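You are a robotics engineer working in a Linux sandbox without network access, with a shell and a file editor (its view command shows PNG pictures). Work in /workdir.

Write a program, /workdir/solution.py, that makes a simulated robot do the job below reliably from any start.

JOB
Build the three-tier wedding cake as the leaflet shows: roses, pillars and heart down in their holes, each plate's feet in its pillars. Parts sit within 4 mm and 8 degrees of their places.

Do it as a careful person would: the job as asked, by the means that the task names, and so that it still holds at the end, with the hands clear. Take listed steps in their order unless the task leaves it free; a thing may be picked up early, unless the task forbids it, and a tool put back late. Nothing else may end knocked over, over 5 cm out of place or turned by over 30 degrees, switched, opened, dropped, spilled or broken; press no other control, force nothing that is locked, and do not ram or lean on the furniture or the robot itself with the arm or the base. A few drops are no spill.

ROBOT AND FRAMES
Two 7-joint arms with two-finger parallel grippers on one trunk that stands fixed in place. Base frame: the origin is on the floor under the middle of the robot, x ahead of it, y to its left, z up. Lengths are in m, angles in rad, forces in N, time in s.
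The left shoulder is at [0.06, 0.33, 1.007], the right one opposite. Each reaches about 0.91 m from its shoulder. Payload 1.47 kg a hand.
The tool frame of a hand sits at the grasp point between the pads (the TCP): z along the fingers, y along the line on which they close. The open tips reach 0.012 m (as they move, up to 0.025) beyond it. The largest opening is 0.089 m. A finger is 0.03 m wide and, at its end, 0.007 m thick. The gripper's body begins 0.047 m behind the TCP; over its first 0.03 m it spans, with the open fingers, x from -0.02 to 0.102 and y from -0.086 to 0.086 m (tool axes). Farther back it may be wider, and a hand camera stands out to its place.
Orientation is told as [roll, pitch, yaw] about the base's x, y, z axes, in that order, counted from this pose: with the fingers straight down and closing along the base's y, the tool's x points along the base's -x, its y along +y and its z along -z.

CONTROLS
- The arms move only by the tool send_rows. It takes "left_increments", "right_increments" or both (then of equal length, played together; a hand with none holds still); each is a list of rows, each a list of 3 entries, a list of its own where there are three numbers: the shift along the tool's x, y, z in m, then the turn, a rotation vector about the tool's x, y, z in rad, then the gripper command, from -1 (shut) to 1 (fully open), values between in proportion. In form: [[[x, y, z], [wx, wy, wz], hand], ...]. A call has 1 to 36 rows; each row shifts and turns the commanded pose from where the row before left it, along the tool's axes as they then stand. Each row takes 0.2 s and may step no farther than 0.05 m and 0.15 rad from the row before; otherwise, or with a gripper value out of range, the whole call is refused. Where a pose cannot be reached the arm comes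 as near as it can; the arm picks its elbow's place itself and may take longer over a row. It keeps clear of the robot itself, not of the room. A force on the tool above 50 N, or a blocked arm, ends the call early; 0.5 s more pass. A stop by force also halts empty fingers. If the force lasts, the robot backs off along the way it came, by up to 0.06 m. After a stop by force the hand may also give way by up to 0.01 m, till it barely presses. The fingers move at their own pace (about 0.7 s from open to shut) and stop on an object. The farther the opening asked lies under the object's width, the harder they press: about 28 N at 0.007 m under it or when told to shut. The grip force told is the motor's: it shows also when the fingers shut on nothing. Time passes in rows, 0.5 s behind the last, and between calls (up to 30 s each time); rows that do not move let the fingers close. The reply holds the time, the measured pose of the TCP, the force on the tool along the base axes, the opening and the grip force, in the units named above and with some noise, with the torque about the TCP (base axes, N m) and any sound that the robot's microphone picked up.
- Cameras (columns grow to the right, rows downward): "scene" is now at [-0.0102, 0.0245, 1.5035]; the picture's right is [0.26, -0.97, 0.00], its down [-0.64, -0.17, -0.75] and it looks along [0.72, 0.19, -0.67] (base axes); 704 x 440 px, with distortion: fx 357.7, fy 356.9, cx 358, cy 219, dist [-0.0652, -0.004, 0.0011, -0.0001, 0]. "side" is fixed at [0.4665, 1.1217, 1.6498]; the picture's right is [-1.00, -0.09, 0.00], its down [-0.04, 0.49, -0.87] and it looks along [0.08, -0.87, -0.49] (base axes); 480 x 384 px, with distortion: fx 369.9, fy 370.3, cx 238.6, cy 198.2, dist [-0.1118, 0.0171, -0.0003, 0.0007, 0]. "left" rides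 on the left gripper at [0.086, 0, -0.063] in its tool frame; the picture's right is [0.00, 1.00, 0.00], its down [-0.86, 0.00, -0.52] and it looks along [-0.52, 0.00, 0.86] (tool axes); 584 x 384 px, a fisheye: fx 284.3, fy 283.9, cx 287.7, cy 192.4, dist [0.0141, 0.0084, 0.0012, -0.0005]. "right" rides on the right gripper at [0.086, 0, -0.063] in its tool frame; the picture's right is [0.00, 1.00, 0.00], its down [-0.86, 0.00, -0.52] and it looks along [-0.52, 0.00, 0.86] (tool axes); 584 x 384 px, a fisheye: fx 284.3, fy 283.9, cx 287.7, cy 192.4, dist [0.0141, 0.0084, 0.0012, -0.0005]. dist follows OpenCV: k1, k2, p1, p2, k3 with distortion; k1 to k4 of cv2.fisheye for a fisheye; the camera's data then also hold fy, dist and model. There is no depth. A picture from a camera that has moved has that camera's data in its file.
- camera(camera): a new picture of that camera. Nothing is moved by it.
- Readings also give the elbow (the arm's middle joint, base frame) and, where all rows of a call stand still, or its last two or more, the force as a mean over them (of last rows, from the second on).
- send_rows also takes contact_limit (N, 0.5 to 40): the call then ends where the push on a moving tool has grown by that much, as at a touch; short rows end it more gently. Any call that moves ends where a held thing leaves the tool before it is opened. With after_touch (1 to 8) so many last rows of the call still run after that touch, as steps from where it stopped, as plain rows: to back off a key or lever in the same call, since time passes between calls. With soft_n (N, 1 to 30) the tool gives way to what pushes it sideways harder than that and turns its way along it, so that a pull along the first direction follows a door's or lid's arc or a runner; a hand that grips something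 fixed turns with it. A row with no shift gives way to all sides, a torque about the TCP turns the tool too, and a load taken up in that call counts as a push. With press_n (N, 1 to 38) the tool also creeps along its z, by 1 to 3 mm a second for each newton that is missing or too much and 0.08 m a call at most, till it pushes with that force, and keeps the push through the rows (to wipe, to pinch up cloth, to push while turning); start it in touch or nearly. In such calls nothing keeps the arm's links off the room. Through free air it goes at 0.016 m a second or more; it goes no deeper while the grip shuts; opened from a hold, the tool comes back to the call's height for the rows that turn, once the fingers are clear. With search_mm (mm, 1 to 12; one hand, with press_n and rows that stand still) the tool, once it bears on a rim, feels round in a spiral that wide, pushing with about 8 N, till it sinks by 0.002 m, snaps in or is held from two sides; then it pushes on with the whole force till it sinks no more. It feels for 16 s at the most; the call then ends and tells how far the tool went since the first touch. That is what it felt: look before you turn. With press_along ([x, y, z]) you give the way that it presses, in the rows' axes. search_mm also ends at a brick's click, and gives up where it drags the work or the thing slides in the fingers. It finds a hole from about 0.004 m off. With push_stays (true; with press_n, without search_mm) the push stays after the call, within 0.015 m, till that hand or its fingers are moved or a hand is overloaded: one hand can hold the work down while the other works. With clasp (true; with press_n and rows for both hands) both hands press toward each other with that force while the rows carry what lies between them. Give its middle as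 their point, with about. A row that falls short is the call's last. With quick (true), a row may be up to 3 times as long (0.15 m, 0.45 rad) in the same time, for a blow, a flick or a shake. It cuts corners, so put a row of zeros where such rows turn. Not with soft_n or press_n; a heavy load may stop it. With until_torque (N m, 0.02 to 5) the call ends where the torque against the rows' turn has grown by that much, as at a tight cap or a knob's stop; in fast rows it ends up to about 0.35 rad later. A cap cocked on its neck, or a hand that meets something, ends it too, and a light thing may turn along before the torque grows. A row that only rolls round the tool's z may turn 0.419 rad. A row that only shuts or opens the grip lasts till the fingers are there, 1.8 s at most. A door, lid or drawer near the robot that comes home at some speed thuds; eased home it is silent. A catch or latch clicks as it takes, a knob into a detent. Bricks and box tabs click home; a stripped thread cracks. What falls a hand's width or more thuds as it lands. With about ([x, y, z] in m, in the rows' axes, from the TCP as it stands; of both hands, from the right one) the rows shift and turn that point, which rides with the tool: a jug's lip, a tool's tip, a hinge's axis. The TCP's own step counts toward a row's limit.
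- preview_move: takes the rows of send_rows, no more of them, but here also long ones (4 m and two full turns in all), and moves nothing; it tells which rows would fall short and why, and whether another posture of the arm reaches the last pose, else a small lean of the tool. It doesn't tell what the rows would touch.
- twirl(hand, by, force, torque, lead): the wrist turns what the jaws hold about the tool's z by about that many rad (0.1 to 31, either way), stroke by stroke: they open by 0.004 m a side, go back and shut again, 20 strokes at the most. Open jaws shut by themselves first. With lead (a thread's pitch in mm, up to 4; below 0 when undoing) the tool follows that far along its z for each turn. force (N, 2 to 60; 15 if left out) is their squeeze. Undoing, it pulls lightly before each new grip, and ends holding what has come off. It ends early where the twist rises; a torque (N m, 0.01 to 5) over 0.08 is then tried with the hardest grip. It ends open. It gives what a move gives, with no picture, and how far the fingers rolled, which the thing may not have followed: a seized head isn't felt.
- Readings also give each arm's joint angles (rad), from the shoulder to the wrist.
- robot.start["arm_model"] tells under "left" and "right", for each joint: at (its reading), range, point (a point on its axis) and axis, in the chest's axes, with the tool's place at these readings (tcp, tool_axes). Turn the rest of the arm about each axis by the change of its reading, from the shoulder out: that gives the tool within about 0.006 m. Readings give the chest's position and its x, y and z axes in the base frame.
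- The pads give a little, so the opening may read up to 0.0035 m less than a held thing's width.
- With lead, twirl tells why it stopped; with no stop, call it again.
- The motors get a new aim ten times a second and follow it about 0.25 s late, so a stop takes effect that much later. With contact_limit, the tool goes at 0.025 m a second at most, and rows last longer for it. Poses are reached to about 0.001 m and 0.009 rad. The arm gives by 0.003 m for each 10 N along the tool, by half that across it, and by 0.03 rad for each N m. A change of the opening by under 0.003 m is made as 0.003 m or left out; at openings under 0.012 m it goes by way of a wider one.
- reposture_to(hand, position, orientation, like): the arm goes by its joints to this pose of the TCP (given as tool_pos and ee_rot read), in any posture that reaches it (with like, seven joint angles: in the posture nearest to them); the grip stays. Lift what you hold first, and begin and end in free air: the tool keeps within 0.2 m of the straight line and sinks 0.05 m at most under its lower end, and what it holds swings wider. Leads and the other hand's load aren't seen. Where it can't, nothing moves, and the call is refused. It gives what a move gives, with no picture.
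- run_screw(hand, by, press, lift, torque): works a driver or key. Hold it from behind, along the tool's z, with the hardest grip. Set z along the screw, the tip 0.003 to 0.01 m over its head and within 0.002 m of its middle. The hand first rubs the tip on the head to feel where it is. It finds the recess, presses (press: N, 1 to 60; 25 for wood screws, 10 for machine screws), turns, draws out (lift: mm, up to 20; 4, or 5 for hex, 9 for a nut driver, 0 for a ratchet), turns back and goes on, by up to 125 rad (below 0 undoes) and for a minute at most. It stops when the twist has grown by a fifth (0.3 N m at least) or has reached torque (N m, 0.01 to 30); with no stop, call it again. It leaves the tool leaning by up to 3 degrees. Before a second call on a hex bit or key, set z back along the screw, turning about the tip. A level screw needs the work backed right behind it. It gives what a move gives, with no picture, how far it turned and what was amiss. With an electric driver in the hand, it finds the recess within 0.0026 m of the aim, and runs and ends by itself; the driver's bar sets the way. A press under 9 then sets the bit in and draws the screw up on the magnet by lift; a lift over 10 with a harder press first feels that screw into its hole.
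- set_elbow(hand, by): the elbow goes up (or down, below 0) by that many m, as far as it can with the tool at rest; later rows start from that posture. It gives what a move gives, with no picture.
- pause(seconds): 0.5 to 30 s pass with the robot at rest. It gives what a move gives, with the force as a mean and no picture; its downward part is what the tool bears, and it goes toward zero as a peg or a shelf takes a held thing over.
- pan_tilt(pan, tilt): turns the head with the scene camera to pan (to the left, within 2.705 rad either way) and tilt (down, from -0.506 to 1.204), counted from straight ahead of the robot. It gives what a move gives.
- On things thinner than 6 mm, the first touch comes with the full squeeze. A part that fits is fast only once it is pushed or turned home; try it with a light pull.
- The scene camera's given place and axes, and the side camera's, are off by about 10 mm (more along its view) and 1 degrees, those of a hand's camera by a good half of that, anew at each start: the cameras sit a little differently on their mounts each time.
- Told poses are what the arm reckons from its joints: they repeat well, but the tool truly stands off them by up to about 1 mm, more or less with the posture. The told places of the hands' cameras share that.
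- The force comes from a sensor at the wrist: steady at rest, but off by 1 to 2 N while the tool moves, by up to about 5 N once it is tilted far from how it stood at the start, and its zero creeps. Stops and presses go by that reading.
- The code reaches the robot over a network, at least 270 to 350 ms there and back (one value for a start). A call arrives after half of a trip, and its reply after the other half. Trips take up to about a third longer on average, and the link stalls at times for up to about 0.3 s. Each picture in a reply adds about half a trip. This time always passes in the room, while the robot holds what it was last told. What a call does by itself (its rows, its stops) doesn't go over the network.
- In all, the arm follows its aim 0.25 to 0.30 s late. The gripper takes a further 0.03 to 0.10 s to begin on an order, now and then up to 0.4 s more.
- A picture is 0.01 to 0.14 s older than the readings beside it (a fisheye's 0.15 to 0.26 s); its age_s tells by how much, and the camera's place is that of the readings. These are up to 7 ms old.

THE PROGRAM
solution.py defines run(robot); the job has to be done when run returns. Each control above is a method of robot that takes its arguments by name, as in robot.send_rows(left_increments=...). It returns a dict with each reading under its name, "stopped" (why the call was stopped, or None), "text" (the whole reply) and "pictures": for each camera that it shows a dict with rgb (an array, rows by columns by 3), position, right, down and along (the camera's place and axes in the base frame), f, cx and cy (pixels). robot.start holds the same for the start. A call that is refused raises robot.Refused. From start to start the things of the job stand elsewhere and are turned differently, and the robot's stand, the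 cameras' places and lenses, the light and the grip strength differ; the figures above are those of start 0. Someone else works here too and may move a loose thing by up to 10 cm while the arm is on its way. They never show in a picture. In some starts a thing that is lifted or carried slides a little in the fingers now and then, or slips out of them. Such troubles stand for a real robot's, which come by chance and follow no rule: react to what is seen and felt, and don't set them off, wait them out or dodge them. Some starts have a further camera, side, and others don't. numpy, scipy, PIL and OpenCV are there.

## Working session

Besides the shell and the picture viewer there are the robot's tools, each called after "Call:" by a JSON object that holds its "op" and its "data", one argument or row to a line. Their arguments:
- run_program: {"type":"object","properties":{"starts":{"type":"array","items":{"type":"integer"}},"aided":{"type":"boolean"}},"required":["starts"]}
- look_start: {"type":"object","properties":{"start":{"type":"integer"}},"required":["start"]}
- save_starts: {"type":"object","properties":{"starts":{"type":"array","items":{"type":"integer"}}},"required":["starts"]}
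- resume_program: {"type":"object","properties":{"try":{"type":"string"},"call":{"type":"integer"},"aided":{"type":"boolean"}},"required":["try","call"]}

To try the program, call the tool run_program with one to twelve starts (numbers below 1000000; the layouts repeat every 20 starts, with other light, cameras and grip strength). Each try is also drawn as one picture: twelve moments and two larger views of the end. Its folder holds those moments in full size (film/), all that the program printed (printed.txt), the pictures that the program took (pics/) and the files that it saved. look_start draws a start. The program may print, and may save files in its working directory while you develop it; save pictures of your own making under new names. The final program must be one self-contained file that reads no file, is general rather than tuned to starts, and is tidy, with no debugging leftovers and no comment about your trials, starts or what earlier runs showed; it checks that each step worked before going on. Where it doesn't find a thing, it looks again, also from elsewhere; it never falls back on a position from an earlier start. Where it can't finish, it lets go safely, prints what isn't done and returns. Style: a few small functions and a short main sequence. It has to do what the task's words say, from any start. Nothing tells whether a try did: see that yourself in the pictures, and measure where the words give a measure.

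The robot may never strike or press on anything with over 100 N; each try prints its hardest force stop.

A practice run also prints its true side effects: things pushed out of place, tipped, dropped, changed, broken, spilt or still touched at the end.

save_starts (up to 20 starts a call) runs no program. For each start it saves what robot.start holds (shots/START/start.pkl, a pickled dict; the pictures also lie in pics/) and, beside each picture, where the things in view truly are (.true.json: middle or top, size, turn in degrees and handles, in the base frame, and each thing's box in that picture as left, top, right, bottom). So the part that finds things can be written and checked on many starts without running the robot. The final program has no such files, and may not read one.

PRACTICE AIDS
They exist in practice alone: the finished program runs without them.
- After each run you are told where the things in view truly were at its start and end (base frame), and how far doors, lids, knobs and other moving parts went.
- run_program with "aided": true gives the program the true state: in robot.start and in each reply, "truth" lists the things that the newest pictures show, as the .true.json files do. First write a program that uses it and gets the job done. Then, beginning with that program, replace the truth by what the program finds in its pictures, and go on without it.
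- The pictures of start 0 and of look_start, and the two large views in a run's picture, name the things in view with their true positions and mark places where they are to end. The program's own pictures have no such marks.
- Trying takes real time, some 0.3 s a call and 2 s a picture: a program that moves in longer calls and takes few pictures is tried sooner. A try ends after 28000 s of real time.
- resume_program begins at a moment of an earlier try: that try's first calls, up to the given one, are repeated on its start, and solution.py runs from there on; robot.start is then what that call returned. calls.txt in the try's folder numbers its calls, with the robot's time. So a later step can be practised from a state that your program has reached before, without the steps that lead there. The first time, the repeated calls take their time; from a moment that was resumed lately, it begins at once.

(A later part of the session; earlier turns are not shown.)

```bash
cd /workdir && cat src/e_tier.py
```

```text
# ---------------------------------------------------------------- tiers

SLOWLY = dict(step=0.004, turn=0.04)
LIFT = 0.05  # how far a tier is lifted before it is carried
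ARRIVAL = 0.045  # how far over its seat a tier is brought
HOVER = 0.012  # how far over its seat a tier is lined up


class Rim:
    """The place on a standing tier's plate where a hand takes it, and the hand's poses there.

    The riser is so low that the hand has to come in steeply, with the fingers passing beside the cake.
    """

    HEADING = radians(32)  # of the fingers, toward the middle of the table
    BITE = 0.027  # how far the lower finger's inner edge reaches past the rim

    def __init__(self, hand, tier, heading=HEADING, steep=radians(34), bite=BITE):
        self.kind, self.side, self.heading = tier.kind, hand.side, -hand.side * heading
        self.steep, self.bite, self.gap = steep, bite, max(0.016, 0.0085 + self.BITE * np.tan(steep))
        plate, cake = tier.kind.plate, tier.kind.cake + 0.0024
        reach = self.BITE * np.cos(steep) + self.gap * np.sin(steep)
        slant = np.arccos((plate ** 2 + reach ** 2 - cake ** 2) / (2 * plate * reach))
        self.inward = level(self.heading - self.side * slant)
        self.span = plate + tier.kind.riser - 0.003
        beside = level(self.heading - self.side * np.pi / 2)
        self.edge = tier.at - tier.kind.height * UP + (self.span - plate) * self.inward + 0.002 * beside
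        self.lean = self.slide = self.push = self.swing = 0.0  # of the plate, and of the fingers on the plate

    def pose(self, tip=0.0, rise=0.0, gap=PLATE_THICKNESS, pitch=0.0):
        """The lower finger under the rim, with the plate tipped over the riser's far edge."""
        tipped = turned(np.cross(UP, self.inward) * tip)
        rim = self.edge - (self.span - self.slide - self.push) * tipped @ self.inward + rise * UP
        axes = tipped @ aim(self.heading - self.side * self.swing, np.pi / 2 - pitch, -self.side * np.pi / 2)
        return rim - axes @ [-FINGER_HALF_WIDTH, -self.side * gap / 2, tip_length(gap) - self.bite], axes

    def around(self):
        """The open fingers over and under the rim, as the plate rests now."""
        return self.pose(self.lean, -0.0025 if self.lean else -0.0015, self.gap, self.steep)


def watch(hand, target):
    """Takes up a pose that shows a tier's top at this place."""
    hand.travel(facing(target, aim(hand.heading_to(target), radians(52)), 0.21, up=13))
    hand.set_gap(0.0)


def refine_tier(view, tier, within, freedom):
    """A tier's pose from its holes, which show at most so far from where this pose has them."""
    for within in (within, 0.004):
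        sightings = sight_holes(view, tier, within)
        if not sightings:
            raise Trouble(f"the {tier.kind.name} is not where it should be")
        tier = fit_tier(tier, sightings, np.array(freedom))
    log("measured", tier.kind.name, tier.at, np.degrees(turn_of(tier.axes)), len(sightings), abs(misfit(tier, sightings)).max())  # DEV
    return tier if tier.kind.pillars else spun(tier, garland_turn(view, tier))


def measure_tier(view, tier, loose=False):
    """A tier's pose from a view of it. Only a loose one may lean or stand at another height."""
    rough = search_tier(view, tier.kind, grid(tier.at, 0.11, 0.001), tier.yaw) if tier.kind.pillars else None
    if rough:
        tier = shifted(tier, np.r_[(rough.at - tier.at) * [1, 1, loose], 0, 0, rough.yaw - tier.yaw])
    rise, lean = (0.005, 0.05) if loose and rough else (0.0002, 1e-4)
    return refine_tier(view, tier, 0.007 if rough else 0.02, (0.01, 0.01, rise, lean, lean, 0.05))


def measure_sockets(view, below, pillar):
    """The middle of the four pillars' tops."""
    shifts = grid(pillar.height * UP, 0.026, 0.0003)
    score = np.mean([socket_score(view, pillar, hole + shifts) for hole in below.pillar_holes()], axis=0)
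    value, shift = peak(score * (norm(shifts[..., :2], axis=-1) < 0.01), shifts)
    log("sockets", value, shift * 1e3)  # DEV
    if value < 0.35:
        raise Trouble(f"the {pillar.name}s are not where they should be")
    return below.at + shift


def tilted(tier, middle, downhill, lean):
    """A copy of a waiting tier that touches the mat with its rim, the plate's middle so far from the riser's."""
    kind, turn = tier.kind, np.cross(UP, downhill) * lean
    middle = np.r_[middle[:2], kind.plate * np.sin(lean) - RISER_HEIGHT]
    return shifted(tier, np.r_[middle + kind.height * (turned(turn) @ UP - UP), turn])


def slid_off(tier, downhill, lean):
    """A copy of a waiting tier that has slid this way till it rests on its riser's edge and the mat."""
    away = tier.kind.riser + RISER_HEIGHT / np.tan(lean) - tier.kind.plate * np.cos(lean)
    return tilted(tier, away * downhill, downhill, lean)


def taken_along(pose, tier, leaning):
    """The hand's pose at a leaning tier that matches this one at the tier on its riser."""
    tilt = leaning.axes @ turned(-leaning.yaw * UP)
    return leaning.at + tilt @ (pose[0] - tier.at), tilt @ pose[1]


def measure_lean(view, tier):
    """The pose of a tier that leans on its riser, or None if it stands on it."""
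    poses = [slid_off(tier, level(radians(angle)), radians(lean))
             for angle, lean in product(range(0, 360, 3), np.arange(11, 26, 0.5))]
    best = max([tier] + poses, key=lambda pose: outline_score(view, pose))
    log("lean", outline_score(view, best), outline_score(view, tier), best.at, np.degrees([np.arccos(best.axes[2, 2]), bearing(best.axes[:, 2])]))  # DEV
    if best is tier:
        return None
    spins = [spun(best, radians(angle)) for angle in (0, 15, -15, 30, -30, 45)]
    best = max(spins, key=lambda pose: len(sight_holes(view, pose, 0.012)))
    return refine_tier(view, best, 0.012, (0.005, 0.005, 0.002, 0.03, 0.03, 0.2))


def leaning_rim(hand, tier, leaning, headings=(32, 38, 44, 50), steepest=28):
    """Where to take a leaning tier and the hand's pose for that, or None if there is no room for the fingers."""
    options = []
    for heading, steep, bite in product(radians(headings), radians(range(4, steepest + 1, 6)), (0.016, 0.012)):
        rim = Rim(hand, tier, heading, steep, bite)
        place, axes = rim.around()
        entry = taken_along((place - 0.002 * rim.inward, axes), tier, leaning)
        gaps = hand.gaps(entry, rim.gap, tier)
        if gaps[0] > 0.002 and gaps.min() > -0.004 and hand.arm.posture(*entry) is not None:
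            merit = min(gaps.min(), 0.002) + bite / 2 - 0.01 * (abs(heading - Rim.HEADING) + steep)
            options.append((merit, (rim, entry)))
    log("leaning", leaning.at, np.degrees([np.arccos(leaning.axes[2, 2]), bearing(leaning.axes[:, 2]), leaning.yaw]), [(np.degrees([o[0].heading, o[0].steep]).round().tolist(), o[0].bite, round(float(hand.gaps(o[1], o[0].gap, tier).min()) * 1e3, 1)) for _, o in sorted(options, key=lambda o: -o[0])[:3]])  # DEV
    return max(options, key=lambda option: option[0], default=(0, None))[1]


def choose_rim(hand, tier):
    """Looks at a waiting tier. Returns where to take it, and the hand's pose for that."""
    view = hand.look()
    leaning = tier.handled and measure_lean(view, tier)
    if leaning:
        return first_found([leaning_rim(hand, tier, leaning)], f"room for the fingers at the {tier.kind.name}")
    tier.settle(measure_tier(view, tier))
    rim = Rim(hand, tier)
    return rim, rim.around()


def reach_rim(hand, rim, entry, side):
    """Brings the fingers over and under the rim, from this side."""
    place, axes = entry
    outside = place + 0.027 * side
    hand.set_gap(rim.gap)
    hand.travel((outside + 0.1 * UP, axes))
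    hand.move((outside, axes), step=0.015)
    hand.move(entry, step=0.003)
    hand.look()  # DEV


def tip_tier(hand, rim):
    """Tips the pinched tier up on its riser's far edge."""
    hand.move(rim.pose(np.arcsin(0.026 / rim.span)), **SLOWLY)
    if hand.gap < 0.002:
        raise Trouble(f"the {rim.kind.name}'s rim was not gripped")


def lean_tier(hand, rim):
    """Slides the tipped tier over its riser's edge till it leans on the mat."""
    rim.lean, rim.steep, rim.gap = np.arcsin(0.024 / rim.kind.plate), radians(3), 0.012
    slide = rim.span - 2 * rim.kind.plate + RISER_HEIGHT / np.sin(rim.lean)
    rim.slide = slide / 2
    hand.move(rim.pose(rim.lean - radians(1.5)), **SLOWLY)
    rim.slide = slide


def let_rest(hand, rim):
    """Lets go of the leaning tier, with the strain taken off its plate first."""
    hand.move(rim.pose(rim.lean, 0.002), **SLOWLY)
    hand.release(rim.gap)


def deepen_bite(hand, rim):
    """Takes the leaning tier's rim again over its whole width, till a trial lift leaves it firm."""
    for push in 0.095 * rim.kind.plate + np.array([0.0, 0.003, 0.006]):
        let_rest(hand, rim)
        hand.look()  # DEV
        poses, grips = [], [(rim.push, rim.swing, rim.bite), (push, radians(12), rim.BITE)]
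        for rim.push, rim.swing, rim.bite in np.linspace(*grips, 4):
            poses.append(rim.around())
        hand.move(*poses, step=0.002, turn=0.025)
        hand.look()  # DEV
        hand.opening = 0.0
        hand.move(rim.pose(rim.lean))
        if not -0.00035 < hand.gap - PLATE_THICKNESS < 0.0007:
            raise Trouble(f"the {rim.kind.name}'s rim does not lie flat between the fingers")
        hand.move(rim.pose(rim.lean / 2, 0.02), **SLOWLY)
        log("NOTE bite", push, hand.gap) if push > 0.096 * rim.kind.plate or hand.gap > 0.0042 else None  # DEV
        if hand.gap < 0.0044:
            return


def check_hold(hand, kind):
    """A plate that sags spreads the fingers, and one that is lost lets them shut."""
    if not 0.002 < hand.gap < 0.0052:
        hand.look()  # DEV
        raise Trouble(f"the {kind.name} is not held firmly")


def lift_tier(hand, tier, rim):
    """Pinches the rim and lifts the tier level. Returns where it is likely to be then."""
    kind, tier.handled = tier.kind, True
    hand.set_gap(0.0)
    tip_tier(hand, rim)
    if kind is MIDDLE or rim.bite < rim.BITE:  # the first pinch is too small for the weight
        lean_tier(hand, rim)
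        deepen_bite(hand, rim)
    hand.move(rim.pose(rise=LIFT), **SLOWLY)
    check_hold(hand, kind)
    plate = tier.at + (rim.slide + rim.push + 0.008) * rim.inward + (LIFT - kind.height) * UP
    outline = box_points((-kind.plate, kind.plate), (-kind.plate, kind.plate), (-FOOT_LENGTH, 0.0))
    outline = plate + outline[norm(outline[:, :2], axis=1) < kind.plate + 0.005]
    hand.load, hand.load_points = tier, (outline - hand.place) @ hand.axes
    return Tier(kind, plate + kind.height * UP, tier.yaw + hand.side * radians(6))


def leave_rim(hand, opening):
    hand.release(opening)
    hand.move((hand.goal[0] + 0.027 * hand.goal[1][:, 0], hand.goal[1]), step=0.006)
    hand.move(hand.raised(0.1), step=0.015)


def put_back(hand, rim):
    """Rests the tier on its riser again, if the fingers still have it, and draws them out."""
    hand.set_gap(0.0)
    if hand.gap > 0.002:
        if hand.load:
            hand.carry(hand.raised(ARRIVAL - HOVER))
            hand.carry(rim.pose(rise=LIFT))
        if not rim.lean:
            tip_tier(hand, rim)
            lean_tier(hand, rim)
        let_rest(hand, rim)
        hand.move(rim.around(), **SLOWLY)
    leave_rim(hand, rim.gap)


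def propped(hand, tier, rim, heading, middle=None):
    """The hand's pose that holds a tier's rim up, clear of the riser. By default it is right over the riser's edge."""
    downhill = level(-hand.side * (heading + radians(25)))
    middle = (tier.kind.riser + 0.007) * downhill if middle is None else middle
    held = tilted(tier, middle, downhill, np.arcsin(0.034 / tier.kind.plate))
    return taken_along(Rim(hand, tier, heading, rim.steep, rim.bite).pose(), tier, held)


def drag_tier(hand, tier, leaning, twist):
    """Drags a fallen tier by its rim till it leans high on its riser, turned by about this twist, and lets go."""
    grip = leaning_rim(hand, tier, leaning, range(-50, 71, 5), 46)
    rim, entry = first_found([grip], f"room for the fingers at the {tier.kind.name}")
    first = -hand.side * rim.heading
    last = np.clip(nearest_turn(first - hand.side * twist, np.pi / 2, radians(25)), radians(-10), radians(55))
    middle = leaning.at - tier.kind.height * leaning.axes[:, 2] - tier.at
    log("drag", np.degrees([first, last, twist]))  # DEV
    reach_rim(hand, rim, entry, -rim.inward)
    try:
        hand.set_gap(0.0)
        hand.look()  # DEV
        hand.move(propped(hand, tier, rim, first, middle), **SLOWLY)
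        hand.look()  # DEV
        if hand.gap > 0.002:
            hand.move(*[propped(hand, tier, rim, heading) for heading in np.linspace(first, last, 5)], **SLOWLY)
            hand.look()  # DEV
    finally:
        leave_rim(hand, 0.04)


def prop_up(hand, tier, yaw):
    """Sees to it that a tier that was let go does not lean too low or too far turned to be taken."""
    for _ in range(4):
        watch(hand, tier.at)
        leaning = measure_lean(hand.look(), tier)
        if not leaning:
            return
        twist, height = nearest_turn(yaw - leaning.yaw, np.pi / 2), norm(leaning.axes[:2, 2]) * tier.kind.plate
        if abs(twist) < radians(15) and height > 0.021 and leaning_rim(hand, tier, leaning):
            tier.axes = turned((yaw - twist) * UP)
            return
        drag_tier(hand, tier, leaning, twist)


def bringing(hand, tier, goal, rise):
    """The hand's pose that brings the tier it holds to so far over a goal."""
    turn = goal.axes @ tier.axes.T
    return goal.at + rise * UP - turn @ (tier.at - hand.goal[0]), turn @ hand.goal[1]


def hover_tier(hand, helper, goal, over_hand):
    """Steers the held tier to just over a goal by the other hand's camera.

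    A single hole doesn't tell its height; that is taken to be `over_hand` above the hand's.
    """
    for _ in range(2):
        expected = Tier(goal.kind, np.r_[goal.at[:2], hand.place[2] + over_hand], goal.yaw)
        seen = measure_tier(helper.look(), expected, loose=True)
        log("  held", (hand.axes.T @ (seen.at - hand.place) * 1e3).round(1))  # DEV
        hand.move(bringing(hand, seen, goal, HOVER), step=0.004, turn=0.02)


def seat_tier(hand, helper, lifted, goal):
    """Lowers the held tier's feet into the sockets and lets go. Returns the tier as it is seen then."""
    arrival = bringing(hand, lifted, goal, ARRIVAL)
    for pose in (hand.raised(arrival[0][2] - hand.goal[0][2]), arrival):
        hand.carry(pose)
        check_hold(hand, goal.kind)
    hand.look()  # DEV
    over_hand = goal.kind.height - PLATE_THICKNESS / 2
    for offset in probe_offsets()[:1] + probe_offsets()[:13]:
        hover_tier(hand, helper, shifted(goal, np.r_[offset, 0, 0, 0]), over_hand)
        hovering = hand.goal
        hand.follow(between(hovering, hand.raised(-HOVER - 0.003), 0.001, 1), contact_limit=4)
        short = hand.place[2] - hovering[0][2] + HOVER
        log("tier down", short * 1e3)  # DEV
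        if short < FOOT_LENGTH / 2:
            hand.set_gap(0.014)
            seen = measure_tier(helper.look(), goal, loose=True)
            log("tier error", (seen.at - goal.at) * 1e3)  # DEV
            if norm(seen.at - goal.at) < 0.0035 and norm(turn_of(seen.axes @ goal.axes.T)[:2]) < radians(1.5):
                return seen
            hand.set_gap(0.0)
        elif short > FOOT_LENGTH - 0.001:  # the feet stand on the pillars' rims, which tells their height
            over_hand -= min(short - FOOT_LENGTH - 0.0005, 0.003)
        hand.move(hovering, **SLOWLY)
    raise Trouble(f"the {goal.kind.name}'s feet did not go into the pillars")


def place_tier(hands, tier, below, pillar):
    """Stands a tier on the pillars of the one below, or else back on its riser."""
    if tier.placed:
        return
    log("=== tier", tier.kind.name)  # DEV
    hand, helper = nearer_first(hands, tier.at)
    if tier.handled:
        prop_up(hand, tier, below.yaw)
    watch(hand, tier.at)
    watch(helper, below.at + (pillar.height + tier.kind.height - 0.005) * UP)
    goal = Tier(tier.kind, measure_sockets(helper.look(), below, pillar) + tier.kind.height * UP, below.yaw)
    rim, entry = choose_rim(hand, tier)
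    reach_rim(hand, rim, entry, entry[1][:, 0])
    try:
        seen = seat_tier(hand, helper, lift_tier(hand, tier, rim), goal)
    except Trouble:
        put_back(hand, rim)
        raise
    tier.settle(seen)
    tier.at[2], tier.placed = goal.at[2], True
    hand.release(0.014)
    outward = level(bearing(hand.place - tier.at))
    hand.move((hand.goal[0] + 0.05 * outward, hand.goal[1]), step=0.008)
    if norm(measure_tier(helper.look(), tier, loose=True).at - tier.at) > 0.004:
        raise Trouble(f"the {tier.kind.name} shifted as the hand left it")
    checkpoint(hands, tier.kind.name)  # DEV


# ---------------------------------------------------------------- the job

ATTEMPTS = 6


def build(hands, scene):
    """The leaflet's steps in their order. Steps that are done already are passed over."""
    bottom, middle, top = (scene.tiers[kind] for kind in (BOTTOM, MIDDLE, TOP))
    if scene.unconfirmed:
        hover_over(*scene.unconfirmed)
        confirm_peg(*scene.unconfirmed)
    fill_holes(hands, bottom, {0: RED, 1: PINK, 2: PINK, 3: PINK, 4: PINK})
    fill_holes(hands, bottom, dict.fromkeys(range(5, 9), LONG))
    place_tier(hands, middle, bottom, LONG)
    fill_holes(hands, middle, dict.fromkeys(range(4), YELLOW))
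    fill_holes(hands, middle, dict.fromkeys(range(4, 8), SHORT))
    place_tier(hands, top, middle, SHORT)
    fill_holes(hands, top, {0: HEART})


def withdraw(robot, hands):
    """Opens the fingers a little and takes both hands away."""
    for hand in hands:
        with suppress(Trouble, robot.Refused):
            hand.release(max(hand.opening, hand.gap + 0.01))
            hand.rest(back_out=0.04)


def report(scene):
    undone = [f"{scene.left_over(kind)} x {kind.name}" for kind in PEG_KINDS if scene.left_over(kind)]
    undone += [kind.name for kind in (MIDDLE, TOP) if not scene.is_placed(kind)]
    undone += [f"the {scene.unconfirmed[1].name} that was let go last"] if scene.unconfirmed else []
    print("Not in place: " + ", ".join(undone) if undone else "The cake is built.")


def run(robot):
    if RESUME: return run_resumed(robot)  # DEV
    scene = Scene()
    hands = [Hand(robot, name, scene) for name in ("left", "right")]
    for attempt in range(ATTEMPTS):
        try:
            survey(hands, scene, attempt)
            build(hands, scene)
            break
        except (Trouble, robot.Refused) as trouble:
            print("Trouble:", trouble)
            log("TROUBLE", trouble)  # DEV
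            for hand in hands: hand.look()  # DEV
            robot.camera(camera="scene")  # DEV
        finally:
            withdraw(robot, hands)
    report(scene)
```

```bash
cd /workdir && cp dev/final_e.py solution.py && cat src/a_model.py src/b_hand.py
```

```text
"""Builds the three-tier wedding cake of the leaflet with two arms and their hand cameras."""
from collections import namedtuple
from contextlib import suppress
from itertools import combinations, permutations, product

import cv2
import numpy as np
from numpy import radians
from numpy.linalg import norm
from scipy.optimize import least_squares
from scipy.spatial.transform import Rotation

# ---------------------------------------------------------------- the kit

# A peg is anything that stands in a hole. Its heights count from the surface it stands on.
PegKind = namedtuple("PegKind", "name count radius height pin grip colour")
RED = PegKind("red rose", 1, 0.021, 0.028, 0.020, 0.031, "red")
PINK = PegKind("pink rose", 4, 0.016, 0.021, 0.020, 0.029, "pink")
YELLOW = PegKind("yellow rose", 4, 0.0135, 0.017, 0.020, 0.029, "gold")
LONG = PegKind("long pillar", 4, 0.013, 0.066, 0.022, 0.056, "white")
SHORT = PegKind("short pillar", 4, 0.012, 0.046, 0.022, 0.036, "white")
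HEART = PegKind("heart", 1, 0.025, 0.054, 0.020, 0.046, "gold")
PEG_KINDS = RED, PINK, YELLOW, HEART, LONG, SHORT

# Radii of the plate, the cake, the rings of rose holes and pillar holes, and the riser it waits on.
TierKind = namedtuple("TierKind", "name height plate cake roses pillars riser centre_hole")
BOTTOM = TierKind("bottom tier", 0.083, 0.120, 0.100, 0.079, 0.052, None, True)
MIDDLE = TierKind("middle tier", 0.060, 0.085, 0.068, 0.052, 0.036, 0.040, False)
TOP = TierKind("top tier", 0.056, 0.065, 0.048, None, None, 0.026, True)

HOLDER_HEIGHT = 0.023
RISER_HEIGHT = 0.025
PLATE_THICKNESS = 0.004
FOOT_LENGTH = 0.006
SOCKET_RADIUS = 0.007
ROSE_BULGE = np.array([0.0, 0.1, 0.0])  # a bloom's outline is lopsided by this share of its radius
USUAL_WORK_HEIGHT = 0.82  # only starts the search; the true height is measured

UP = np.array([0.0, 0.0, 1.0])
FINGERS_DOWN = np.diag([-1.0, 1.0, -1.0])


class Trouble(Exception):
    """A step did not work."""


def turned(vector):
    return Rotation.from_rotvec(vector).as_matrix()


def turn_of(matrix):
    return Rotation.from_matrix(matrix).as_rotvec()


def level(angle):
    """The level unit vector at this angle from the base's x."""
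    return np.array([np.cos(angle), np.sin(angle), 0.0])


def bearing(vector):
    return np.arctan2(vector[1], vector[0])


def nearest_turn(angle, period, near=0.0):
    return near + (angle - near + period / 2) % period - period / 2


def aim(heading, tilt, roll=0.0):
    """Tool axes with the fingers `tilt` from straight down; without roll the camera is on top."""
    ahead = level(heading)
    z = np.sin(tilt) * ahead - np.cos(tilt) * UP
    y = np.cross(ahead, UP)
    return np.column_stack([np.cross(y, z), y, z]) @ turned([0, 0, roll])


class Peg:
    """A peg that waits in its holder."""

    def __init__(self, kind, at):
        self.kind, self.at, self.yaw = kind, np.array(at, float), 0.0


class Tier:
    """`at` is the middle of the cake's top, `axes` its orientation, `pegs` what is in which hole."""

    def __init__(self, kind, at, yaw):
        self.kind, self.at, self.axes = kind, np.array(at, float), turned(yaw * UP)
        self.pegs, self.placed, self.handled = {}, kind is BOTTOM, False

    def settle(self, seen):
        """Takes over the place and the yaw of a measured copy."""
        self.at, self.axes = seen.at, turned(seen.yaw * UP)

    @property
    def yaw(self):
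        return bearing(self.axes[:, 0])

    def ring(self, radius, phase):
        if radius is None:
            return []
        return [self.at + self.axes @ level(phase + i * np.pi / 2) * radius for i in range(4)]

    def rose_holes(self):
        return [self.at] * self.kind.centre_hole + self.ring(self.kind.roses, 0.0)

    def pillar_holes(self):
        return self.ring(self.kind.pillars, np.pi / 4)

    def holes(self):
        """The places of all holes, and which of them are the wide ones."""
        narrow, wide = self.rose_holes(), self.pillar_holes()
        return np.array(narrow + wide), np.arange(len(narrow + wide)) >= len(narrow)


class Scene:
    """What is known about the table: tiers, pegs and their stands."""

    def __init__(self):
        self.tiers, self.pegs, self.stands = {}, [], []
        self.mat = USUAL_WORK_HEIGHT - BOTTOM.height
        self.unconfirmed = None  # hand, kind, hole and tool axes of a peg that is let go but not yet seen in place

    def is_placed(self, kind):
        return kind in self.tiers and self.tiers[kind].placed

    def is_untouched(self, kind):
        return kind not in self.tiers or not self.tiers[kind].handled

    def left_over(self, kind):
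        """How many pegs of this kind are not in the cake yet."""
        return kind.count - sum(list(tier.pegs.values()).count(kind) for tier in self.tiers.values())

    def columns(self, without=None):
        """Everything as upright cylinders, the mat first: rows of x, y, radius, top."""
        rows = [(0.0, 0.0, 9.0, self.mat)] + self.stands
        for tier in self.tiers.values():
            if tier is not without:
                x, y, z = tier.at
                rows.append((x, y, tier.kind.cake, z))
                rows.append((x, y, tier.kind.plate, z - tier.kind.height + 0.008))
                if tier.handled and not tier.placed:  # it may lean on any side of its riser
                    rows.append((x, y, tier.kind.plate + 0.04, z + 0.02))
                holes = tier.holes()[0]
                rows += [(*holes[number][:2], kind.radius, z + kind.height) for number, kind in tier.pegs.items()]
        rows += [(*peg.at[:2], peg.kind.radius, peg.at[2] + peg.kind.height)
                 for peg in self.pegs if peg is not without]
        return np.array(rows)

    def gaps(self, points, without=None):
        """How far these points stay from each thing."""
        columns = self.columns(without)
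        aside = np.hypot(points[:, :1] - columns[:, 0], points[:, 1:2] - columns[:, 1]) - columns[:, 2]
        above = points[:, 2:] - columns[:, 3]
        return np.maximum(aside, above).min(axis=0)


# ---------------------------------------------------------------- the hands

CAMERA_AT = np.array([0.086, 0.0, -0.063])
FINGER_HALF_WIDTH = 0.015
JOINT_STRIDES = (0.6, 0.7), (0.1, 0.2), (0.04, 0.1)  # shorter moves by the joints keep nearer to the straight way


def tip_length(gap):
    """How far the fingertips reach beyond the TCP."""
    return np.interp(gap, [0.0, 0.03, 0.06, 0.089], [0.024, 0.0245, 0.0205, 0.012])


def box_points(*spans):
    axes = [np.linspace(a, b, int(abs(b - a) / 0.014) + 2) for a, b in spans]
    return np.stack(np.meshgrid(*axes), axis=-1).reshape(-1, 3)


def gripper_points(gap):
    """Points that fill the gripper, its camera and the wrist, in the tool frame."""
    tip, pad, width = tip_length(gap), gap / 2, (-FINGER_HALF_WIDTH, FINGER_HALF_WIDTH)
    half = np.vstack([
        box_points(width, (pad, pad + 0.007), (tip - 0.013, tip)),
        box_points(width, (pad, pad + 0.015), (tip - 0.032, tip - 0.013)),
        box_points(width, (pad, pad + 0.030), (tip - 0.055, tip - 0.034)),
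        box_points(width, (0.0, 0.056 + 0.34 * gap), (-0.056, -0.042)),
        box_points((-0.020, 0.020), (0.0, 0.052), (-0.077, -0.047)),
        box_points((-0.038, 0.038), (0.0, 0.045), (-0.230, -0.080)),
        box_points((-0.062, -0.038), (0.0, 0.018), (-0.120, -0.082)),
        box_points((0.040, 0.105), (0.0, 0.020), (-0.085, -0.050))])
    return np.vstack([half, half * [1, -1, 1]])


class Arm:
    """The kinematics of one arm."""

    PULL = np.array([0.2, 0.2, 0.2, 0.2, 1.0, 0.2, 0.2])  # toward the liked posture; the forearm's roll matters most

    def __init__(self, start, name):
        model = start["arm_model"][name]
        chest, origin = np.array(start["chest axes"]).T, np.array(start["chest position"])
        self.side = 1 if name == "left" else -1
        self.zero, self.limits = np.array(model["at"]), np.array(model["range"])
        self.points = np.array(model["point"]) @ chest.T + origin
        self.axes = np.array(model["axis"]) @ chest.T
        self.axes /= norm(self.axes, axis=1, keepdims=True)
        self.tcp, self.tool = chest @ model["tcp"] + origin, chest @ np.array(model["tool_axes"]).T
        self.shoulder = self.points[0]

    def forward(self, joints):
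        """The tool's place and axes, and the Jacobian."""
        rotation, shift, points, axes = np.eye(3), np.zeros(3), [], []
        steps = turned(self.axes * (joints - self.zero)[:, None])
        for point, axis, step in zip(self.points, self.axes, steps):
            points.append(rotation @ point + shift)
            axes.append(rotation @ axis)
            shift, rotation = shift + rotation @ (point - step @ point), rotation @ step
        tcp, axes = rotation @ self.tcp + shift, np.array(axes)
        return tcp, rotation @ self.tool, np.vstack([np.cross(axes, tcp - points).T, 0.3 * axes.T])

    def posture(self, place, axes, like=None):
        """Joint angles for a pose, by default with the elbow up, or None where it is out of easy reach."""
        roll = 0.8 * abs(axes[2, 1])  # with one finger over the other, this keeps the wrist's motor off the table
        elbow_up = [-self.side * bearing(place - self.shoulder), 0.6, 0, 2.0, roll, -0.3, 0]
        liked = np.array(elbow_up if like is None else like)
        joints = liked.copy()
        for step in range(70):
            tcp, tool, jacobian = self.forward(joints)
            error = np.r_[place - tcp, 0.3 * turn_of(axes @ tool.T)]
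            inverse = jacobian.T @ np.linalg.inv(jacobian @ jacobian.T + 1e-4 * np.eye(6))
            change = inverse @ error
            if step < 40:
                change += (np.eye(7) - inverse @ jacobian) @ (self.PULL * (liked - joints))
            elif norm(error) < 1e-4:
                return joints if joints[3] > 0.75 or like is not None else None
            change *= 0.3 / max(0.3, abs(change).max())
            joints = np.clip(joints + change, self.limits[:, 0] + 0.05, self.limits[:, 1] - 0.05)
        return None


def between(first, second, step, turn):
    """Poses along the straight way from one pose to another, the last one included."""
    shift, twist = second[0] - first[0], turn_of(first[1].T @ second[1])
    count = int(max(norm(shift) / step, norm(twist) / turn)) + 1
    return [(first[0] + shift * part, first[1] @ turned(twist * part))
            for part in np.arange(1, count + 1) / count]


class Hand:
    """One arm with its gripper and camera. A pose is a pair of place and axes."""

    def __init__(self, robot, name, scene):
        self.robot, self.name, self.scene = robot, name, scene
        self.arm = Arm(robot.start, name)
        self.side = self.arm.side
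        self.mount = np.zeros(6)  # the camera's shift and turn from where it is told to be
        self.offset = np.zeros(3)  # brings this arm's readings into the scene's frame
        self.white = np.zeros(3)  # the colour of icing in this camera
        self.calibrated = False
        self.load, self.load_points = None, np.zeros((0, 3))
        self.read(robot.start)
        self.goal, self.opening = self.pose, self.gap

    def read(self, reply):
        self.axes = Rotation.from_euler("xyz", reply[self.name + "_ee_rot"]).as_matrix() @ FINGERS_DOWN
        self.place = self.offset + reply[self.name + "_tool_pos"]
        self.pose = self.place, self.axes
        self.gap = reply[self.name + "_finger_gap"]
        self.force = np.array(reply[self.name + "_force"])
        self.joints = np.array(reply[self.name + "_joint angles"])
        self.reply = reply  # DEV

    def follow(self, poses, **options):
        """Plays one row for each pose. Returns why the arm stopped early, if it did."""
        grip = float(np.clip(self.opening / 0.0445 - 1, -1, 1))
        for first in range(0, len(poses), 36):
            rows, begun = [], self.goal[0]
            for place, axes in poses[first:first + 36]:
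                was_at, was = self.goal
                rows.append([(was.T @ (place - was_at)).tolist(), turn_of(was.T @ axes).tolist(), grip])
                self.goal = place, axes
            reply = self.robot.send_rows(**{self.name + "_increments": rows}, **options)
            self.read(reply)
            log(self.name, "rows", len(rows), "at", self.place, "err", (self.place - self.goal[0]) * 1e3, "q", self.joints.round(2), "F", self.force, "gap", self.gap, "t", reply["clock"], "G", reply[self.name + "_grasp_force"], reply["stopped"] or "")  # DEV
            if reply["stopped"] and "row's line" in reply["stopped"]:
                line = self.goal[0] - begun
                self.goal = begun + line * (line @ (self.place - begun)) / (line @ line), self.goal[1]
            elif reply["stopped"]:
                self.goal = self.pose
            if reply["stopped"]:
                return reply["stopped"]
        return None

    def move(self, *poses, step=0.035, turn=0.12):
        """Goes straight from pose to pose and checks that it arrived."""
        way = [row for pair in zip((self.goal,) + poses, poses) for row in between(*pair, step, turn)]
        stopped = self.follow(way)
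        if stopped or norm(self.place - poses[-1][0]) > 0.008:
            self.goal = self.pose
            raise Trouble(f"the {self.name} arm did not arrive ({stopped or 'out of reach'})")
        place, axes = self.goal  # rows are relative, so the goal is drawn to the readings lest it drift
        self.goal = (place + self.place) / 2, axes @ turned(turn_of(axes.T @ self.axes) / 2)

    def raised(self, height):
        return self.goal[0] + height * UP, self.goal[1]

    def set_gap(self, opening):
        if opening != self.opening:
            self.opening = opening
            self.follow([self.goal])

    def release(self, opening):
        self.load, self.load_points = None, np.zeros((0, 3))
        self.set_gap(opening)

    def reposture(self, place, axes):
        """Goes to a pose by the joints, into the elbow-up posture."""
        joints = self.arm.posture(place, axes)
        if joints is None:
            raise Trouble(f"the {self.name} arm cannot reach there")
        angles = Rotation.from_matrix(axes @ FINGERS_DOWN).as_euler("xyz")
        reply = self.robot.reposture_to(hand=self.name, position=(place - self.offset).tolist(),
                                        orientation=angles.tolist(), like=joints.tolist())
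        self.read(reply)
        self.goal = (place, axes) if norm(self.place - place) < 0.003 else self.pose
        log(self.name, "reposture", self.place, "err", (self.place - place) * 1e3, "q", self.joints.round(2), "dq", abs(self.joints - joints).max().round(2), "gap", self.gap, "t", self.reply["clock"], self.reply["stopped"] or "")  # DEV
        if reply["stopped"]:
            raise Trouble(f"the {self.name} arm was stopped ({reply['stopped']})")

    def gaps(self, pose, opening, without=None):
        points = np.vstack([gripper_points(opening), self.load_points])
        return self.scene.gaps(pose[0] + points @ pose[1].T, without or self.load)

    def swept(self, first, second, stride):
        """The poses on a way by the joints, or None where it leaves the arm's reach."""
        stops = [self.arm.posture(*first, like=self.joints)]
        stops += [self.arm.posture(*pose) for pose in between(first, second, *stride)]
        if any(joints is None for joints in stops):
            return None
        return [self.arm.forward(joints)[:2] for a, b in zip(stops, stops[1:])
                for joints in np.linspace(a, b, int(abs(b - a).max() / 0.04) + 2)]

    def route(self, target, stride=None):
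        """The lowest pair of poses over here and over the target between which the way is clear.

        The way is straight or, with a stride, one by the joints.
        """
        opening = max(self.opening, self.gap)
        room = 0.035 if isinstance(self.load, Tier) else 0.015  # a tier may sag in the fingers
        wanted = np.minimum(room, np.minimum(*(self.gaps(p, opening) for p in (self.goal, target))) - 0.003)
        low, best = min(self.goal[0][2], target[0][2]), (np.inf, [self.goal, target])
        ways = [[self.goal, target]] + [
            [(np.r_[place[:2] - back * level(bearing(axes[:, 2]))[:2], max(place[2], low + rise)], axes)
             for place, axes in (self.goal, target)]
            for rise, back in product(np.arange(0.03, 0.45, 0.035), (0.0, 0.06) if stride else (0.0,))]
        for first, second in ways:
            middle = self.swept(first, second, stride) if stride else between(first, second, 0.015, 0.1)
            if middle:
                poses = between(self.goal, first, 0.015, 1) + middle + between(second, target, 0.015, 1)
                shortfall = max((wanted - self.gaps(pose, opening)).max() for pose in poses)
                if shortfall <= 0:
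                    return first, second
                best = min(best, (shortfall, [first, second]), key=lambda option: option[0])
        log("route falls short by", best[0])  # DEV
        return best[1]

    def travel(self, target):
        """Goes to a pose by the joints, so that the wrist never turns over on the way."""
        for stride in JOINT_STRIDES:
            first, second = self.route(target, stride)
            if norm(first[0] - self.goal[0]) > 0.001:
                self.move(first)
            with suppress(self.robot.Refused):
                for pose in between(first, second, *stride):
                    self.reposture(*pose)
                break
            log("REFUSED reposture", stride)  # DEV
        else:
            self.carry(target)
        self.move(target)  # even where nothing is left to go, this lets the arm stop swaying

    def carry(self, target):
        """Goes to a pose slowly and without tilting what it holds."""
        self.move(*self.route(target), target, step=0.015, turn=0.05)

    def unfold(self):
        """Rolls the wrist to the middle of its range: the camera comes to the front."""
        self.move((self.goal[0], turned(-self.joints[6] * self.arm.axes[6]) @ self.goal[1]))

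    def rest(self, back_out=0.0):
        """Goes to its own side of the table, clear of everything."""
        place = np.array([0.66, 0.47 * self.side, self.scene.mat + 0.2])
        if norm(self.place - place) > 0.02:
            if back_out:
                self.move((self.goal[0] - back_out * self.axes[:, 2], self.goal[1]), step=0.01)
            self.travel((place, aim(radians(10) * self.side, radians(60))))

    def heading_to(self, place):
        return bearing(place - self.arm.shoulder)

    def look(self):
        view = View(self.robot.camera(camera=self.name)["pictures"][self.name], self)
        keep(self, view)  # DEV
        return view


def facing(target, axes, distance, up=10, aside=0):
    """The pose that shows a target so many degrees above and beside the camera's axis."""
    pitch = radians(up) - np.arctan2(0.52, 0.86)
    ray = np.array([np.sin(pitch), np.tan(radians(aside)), np.cos(pitch)])
    return target - axes @ (CAMERA_AT + distance * ray / norm(ray)), axes
```

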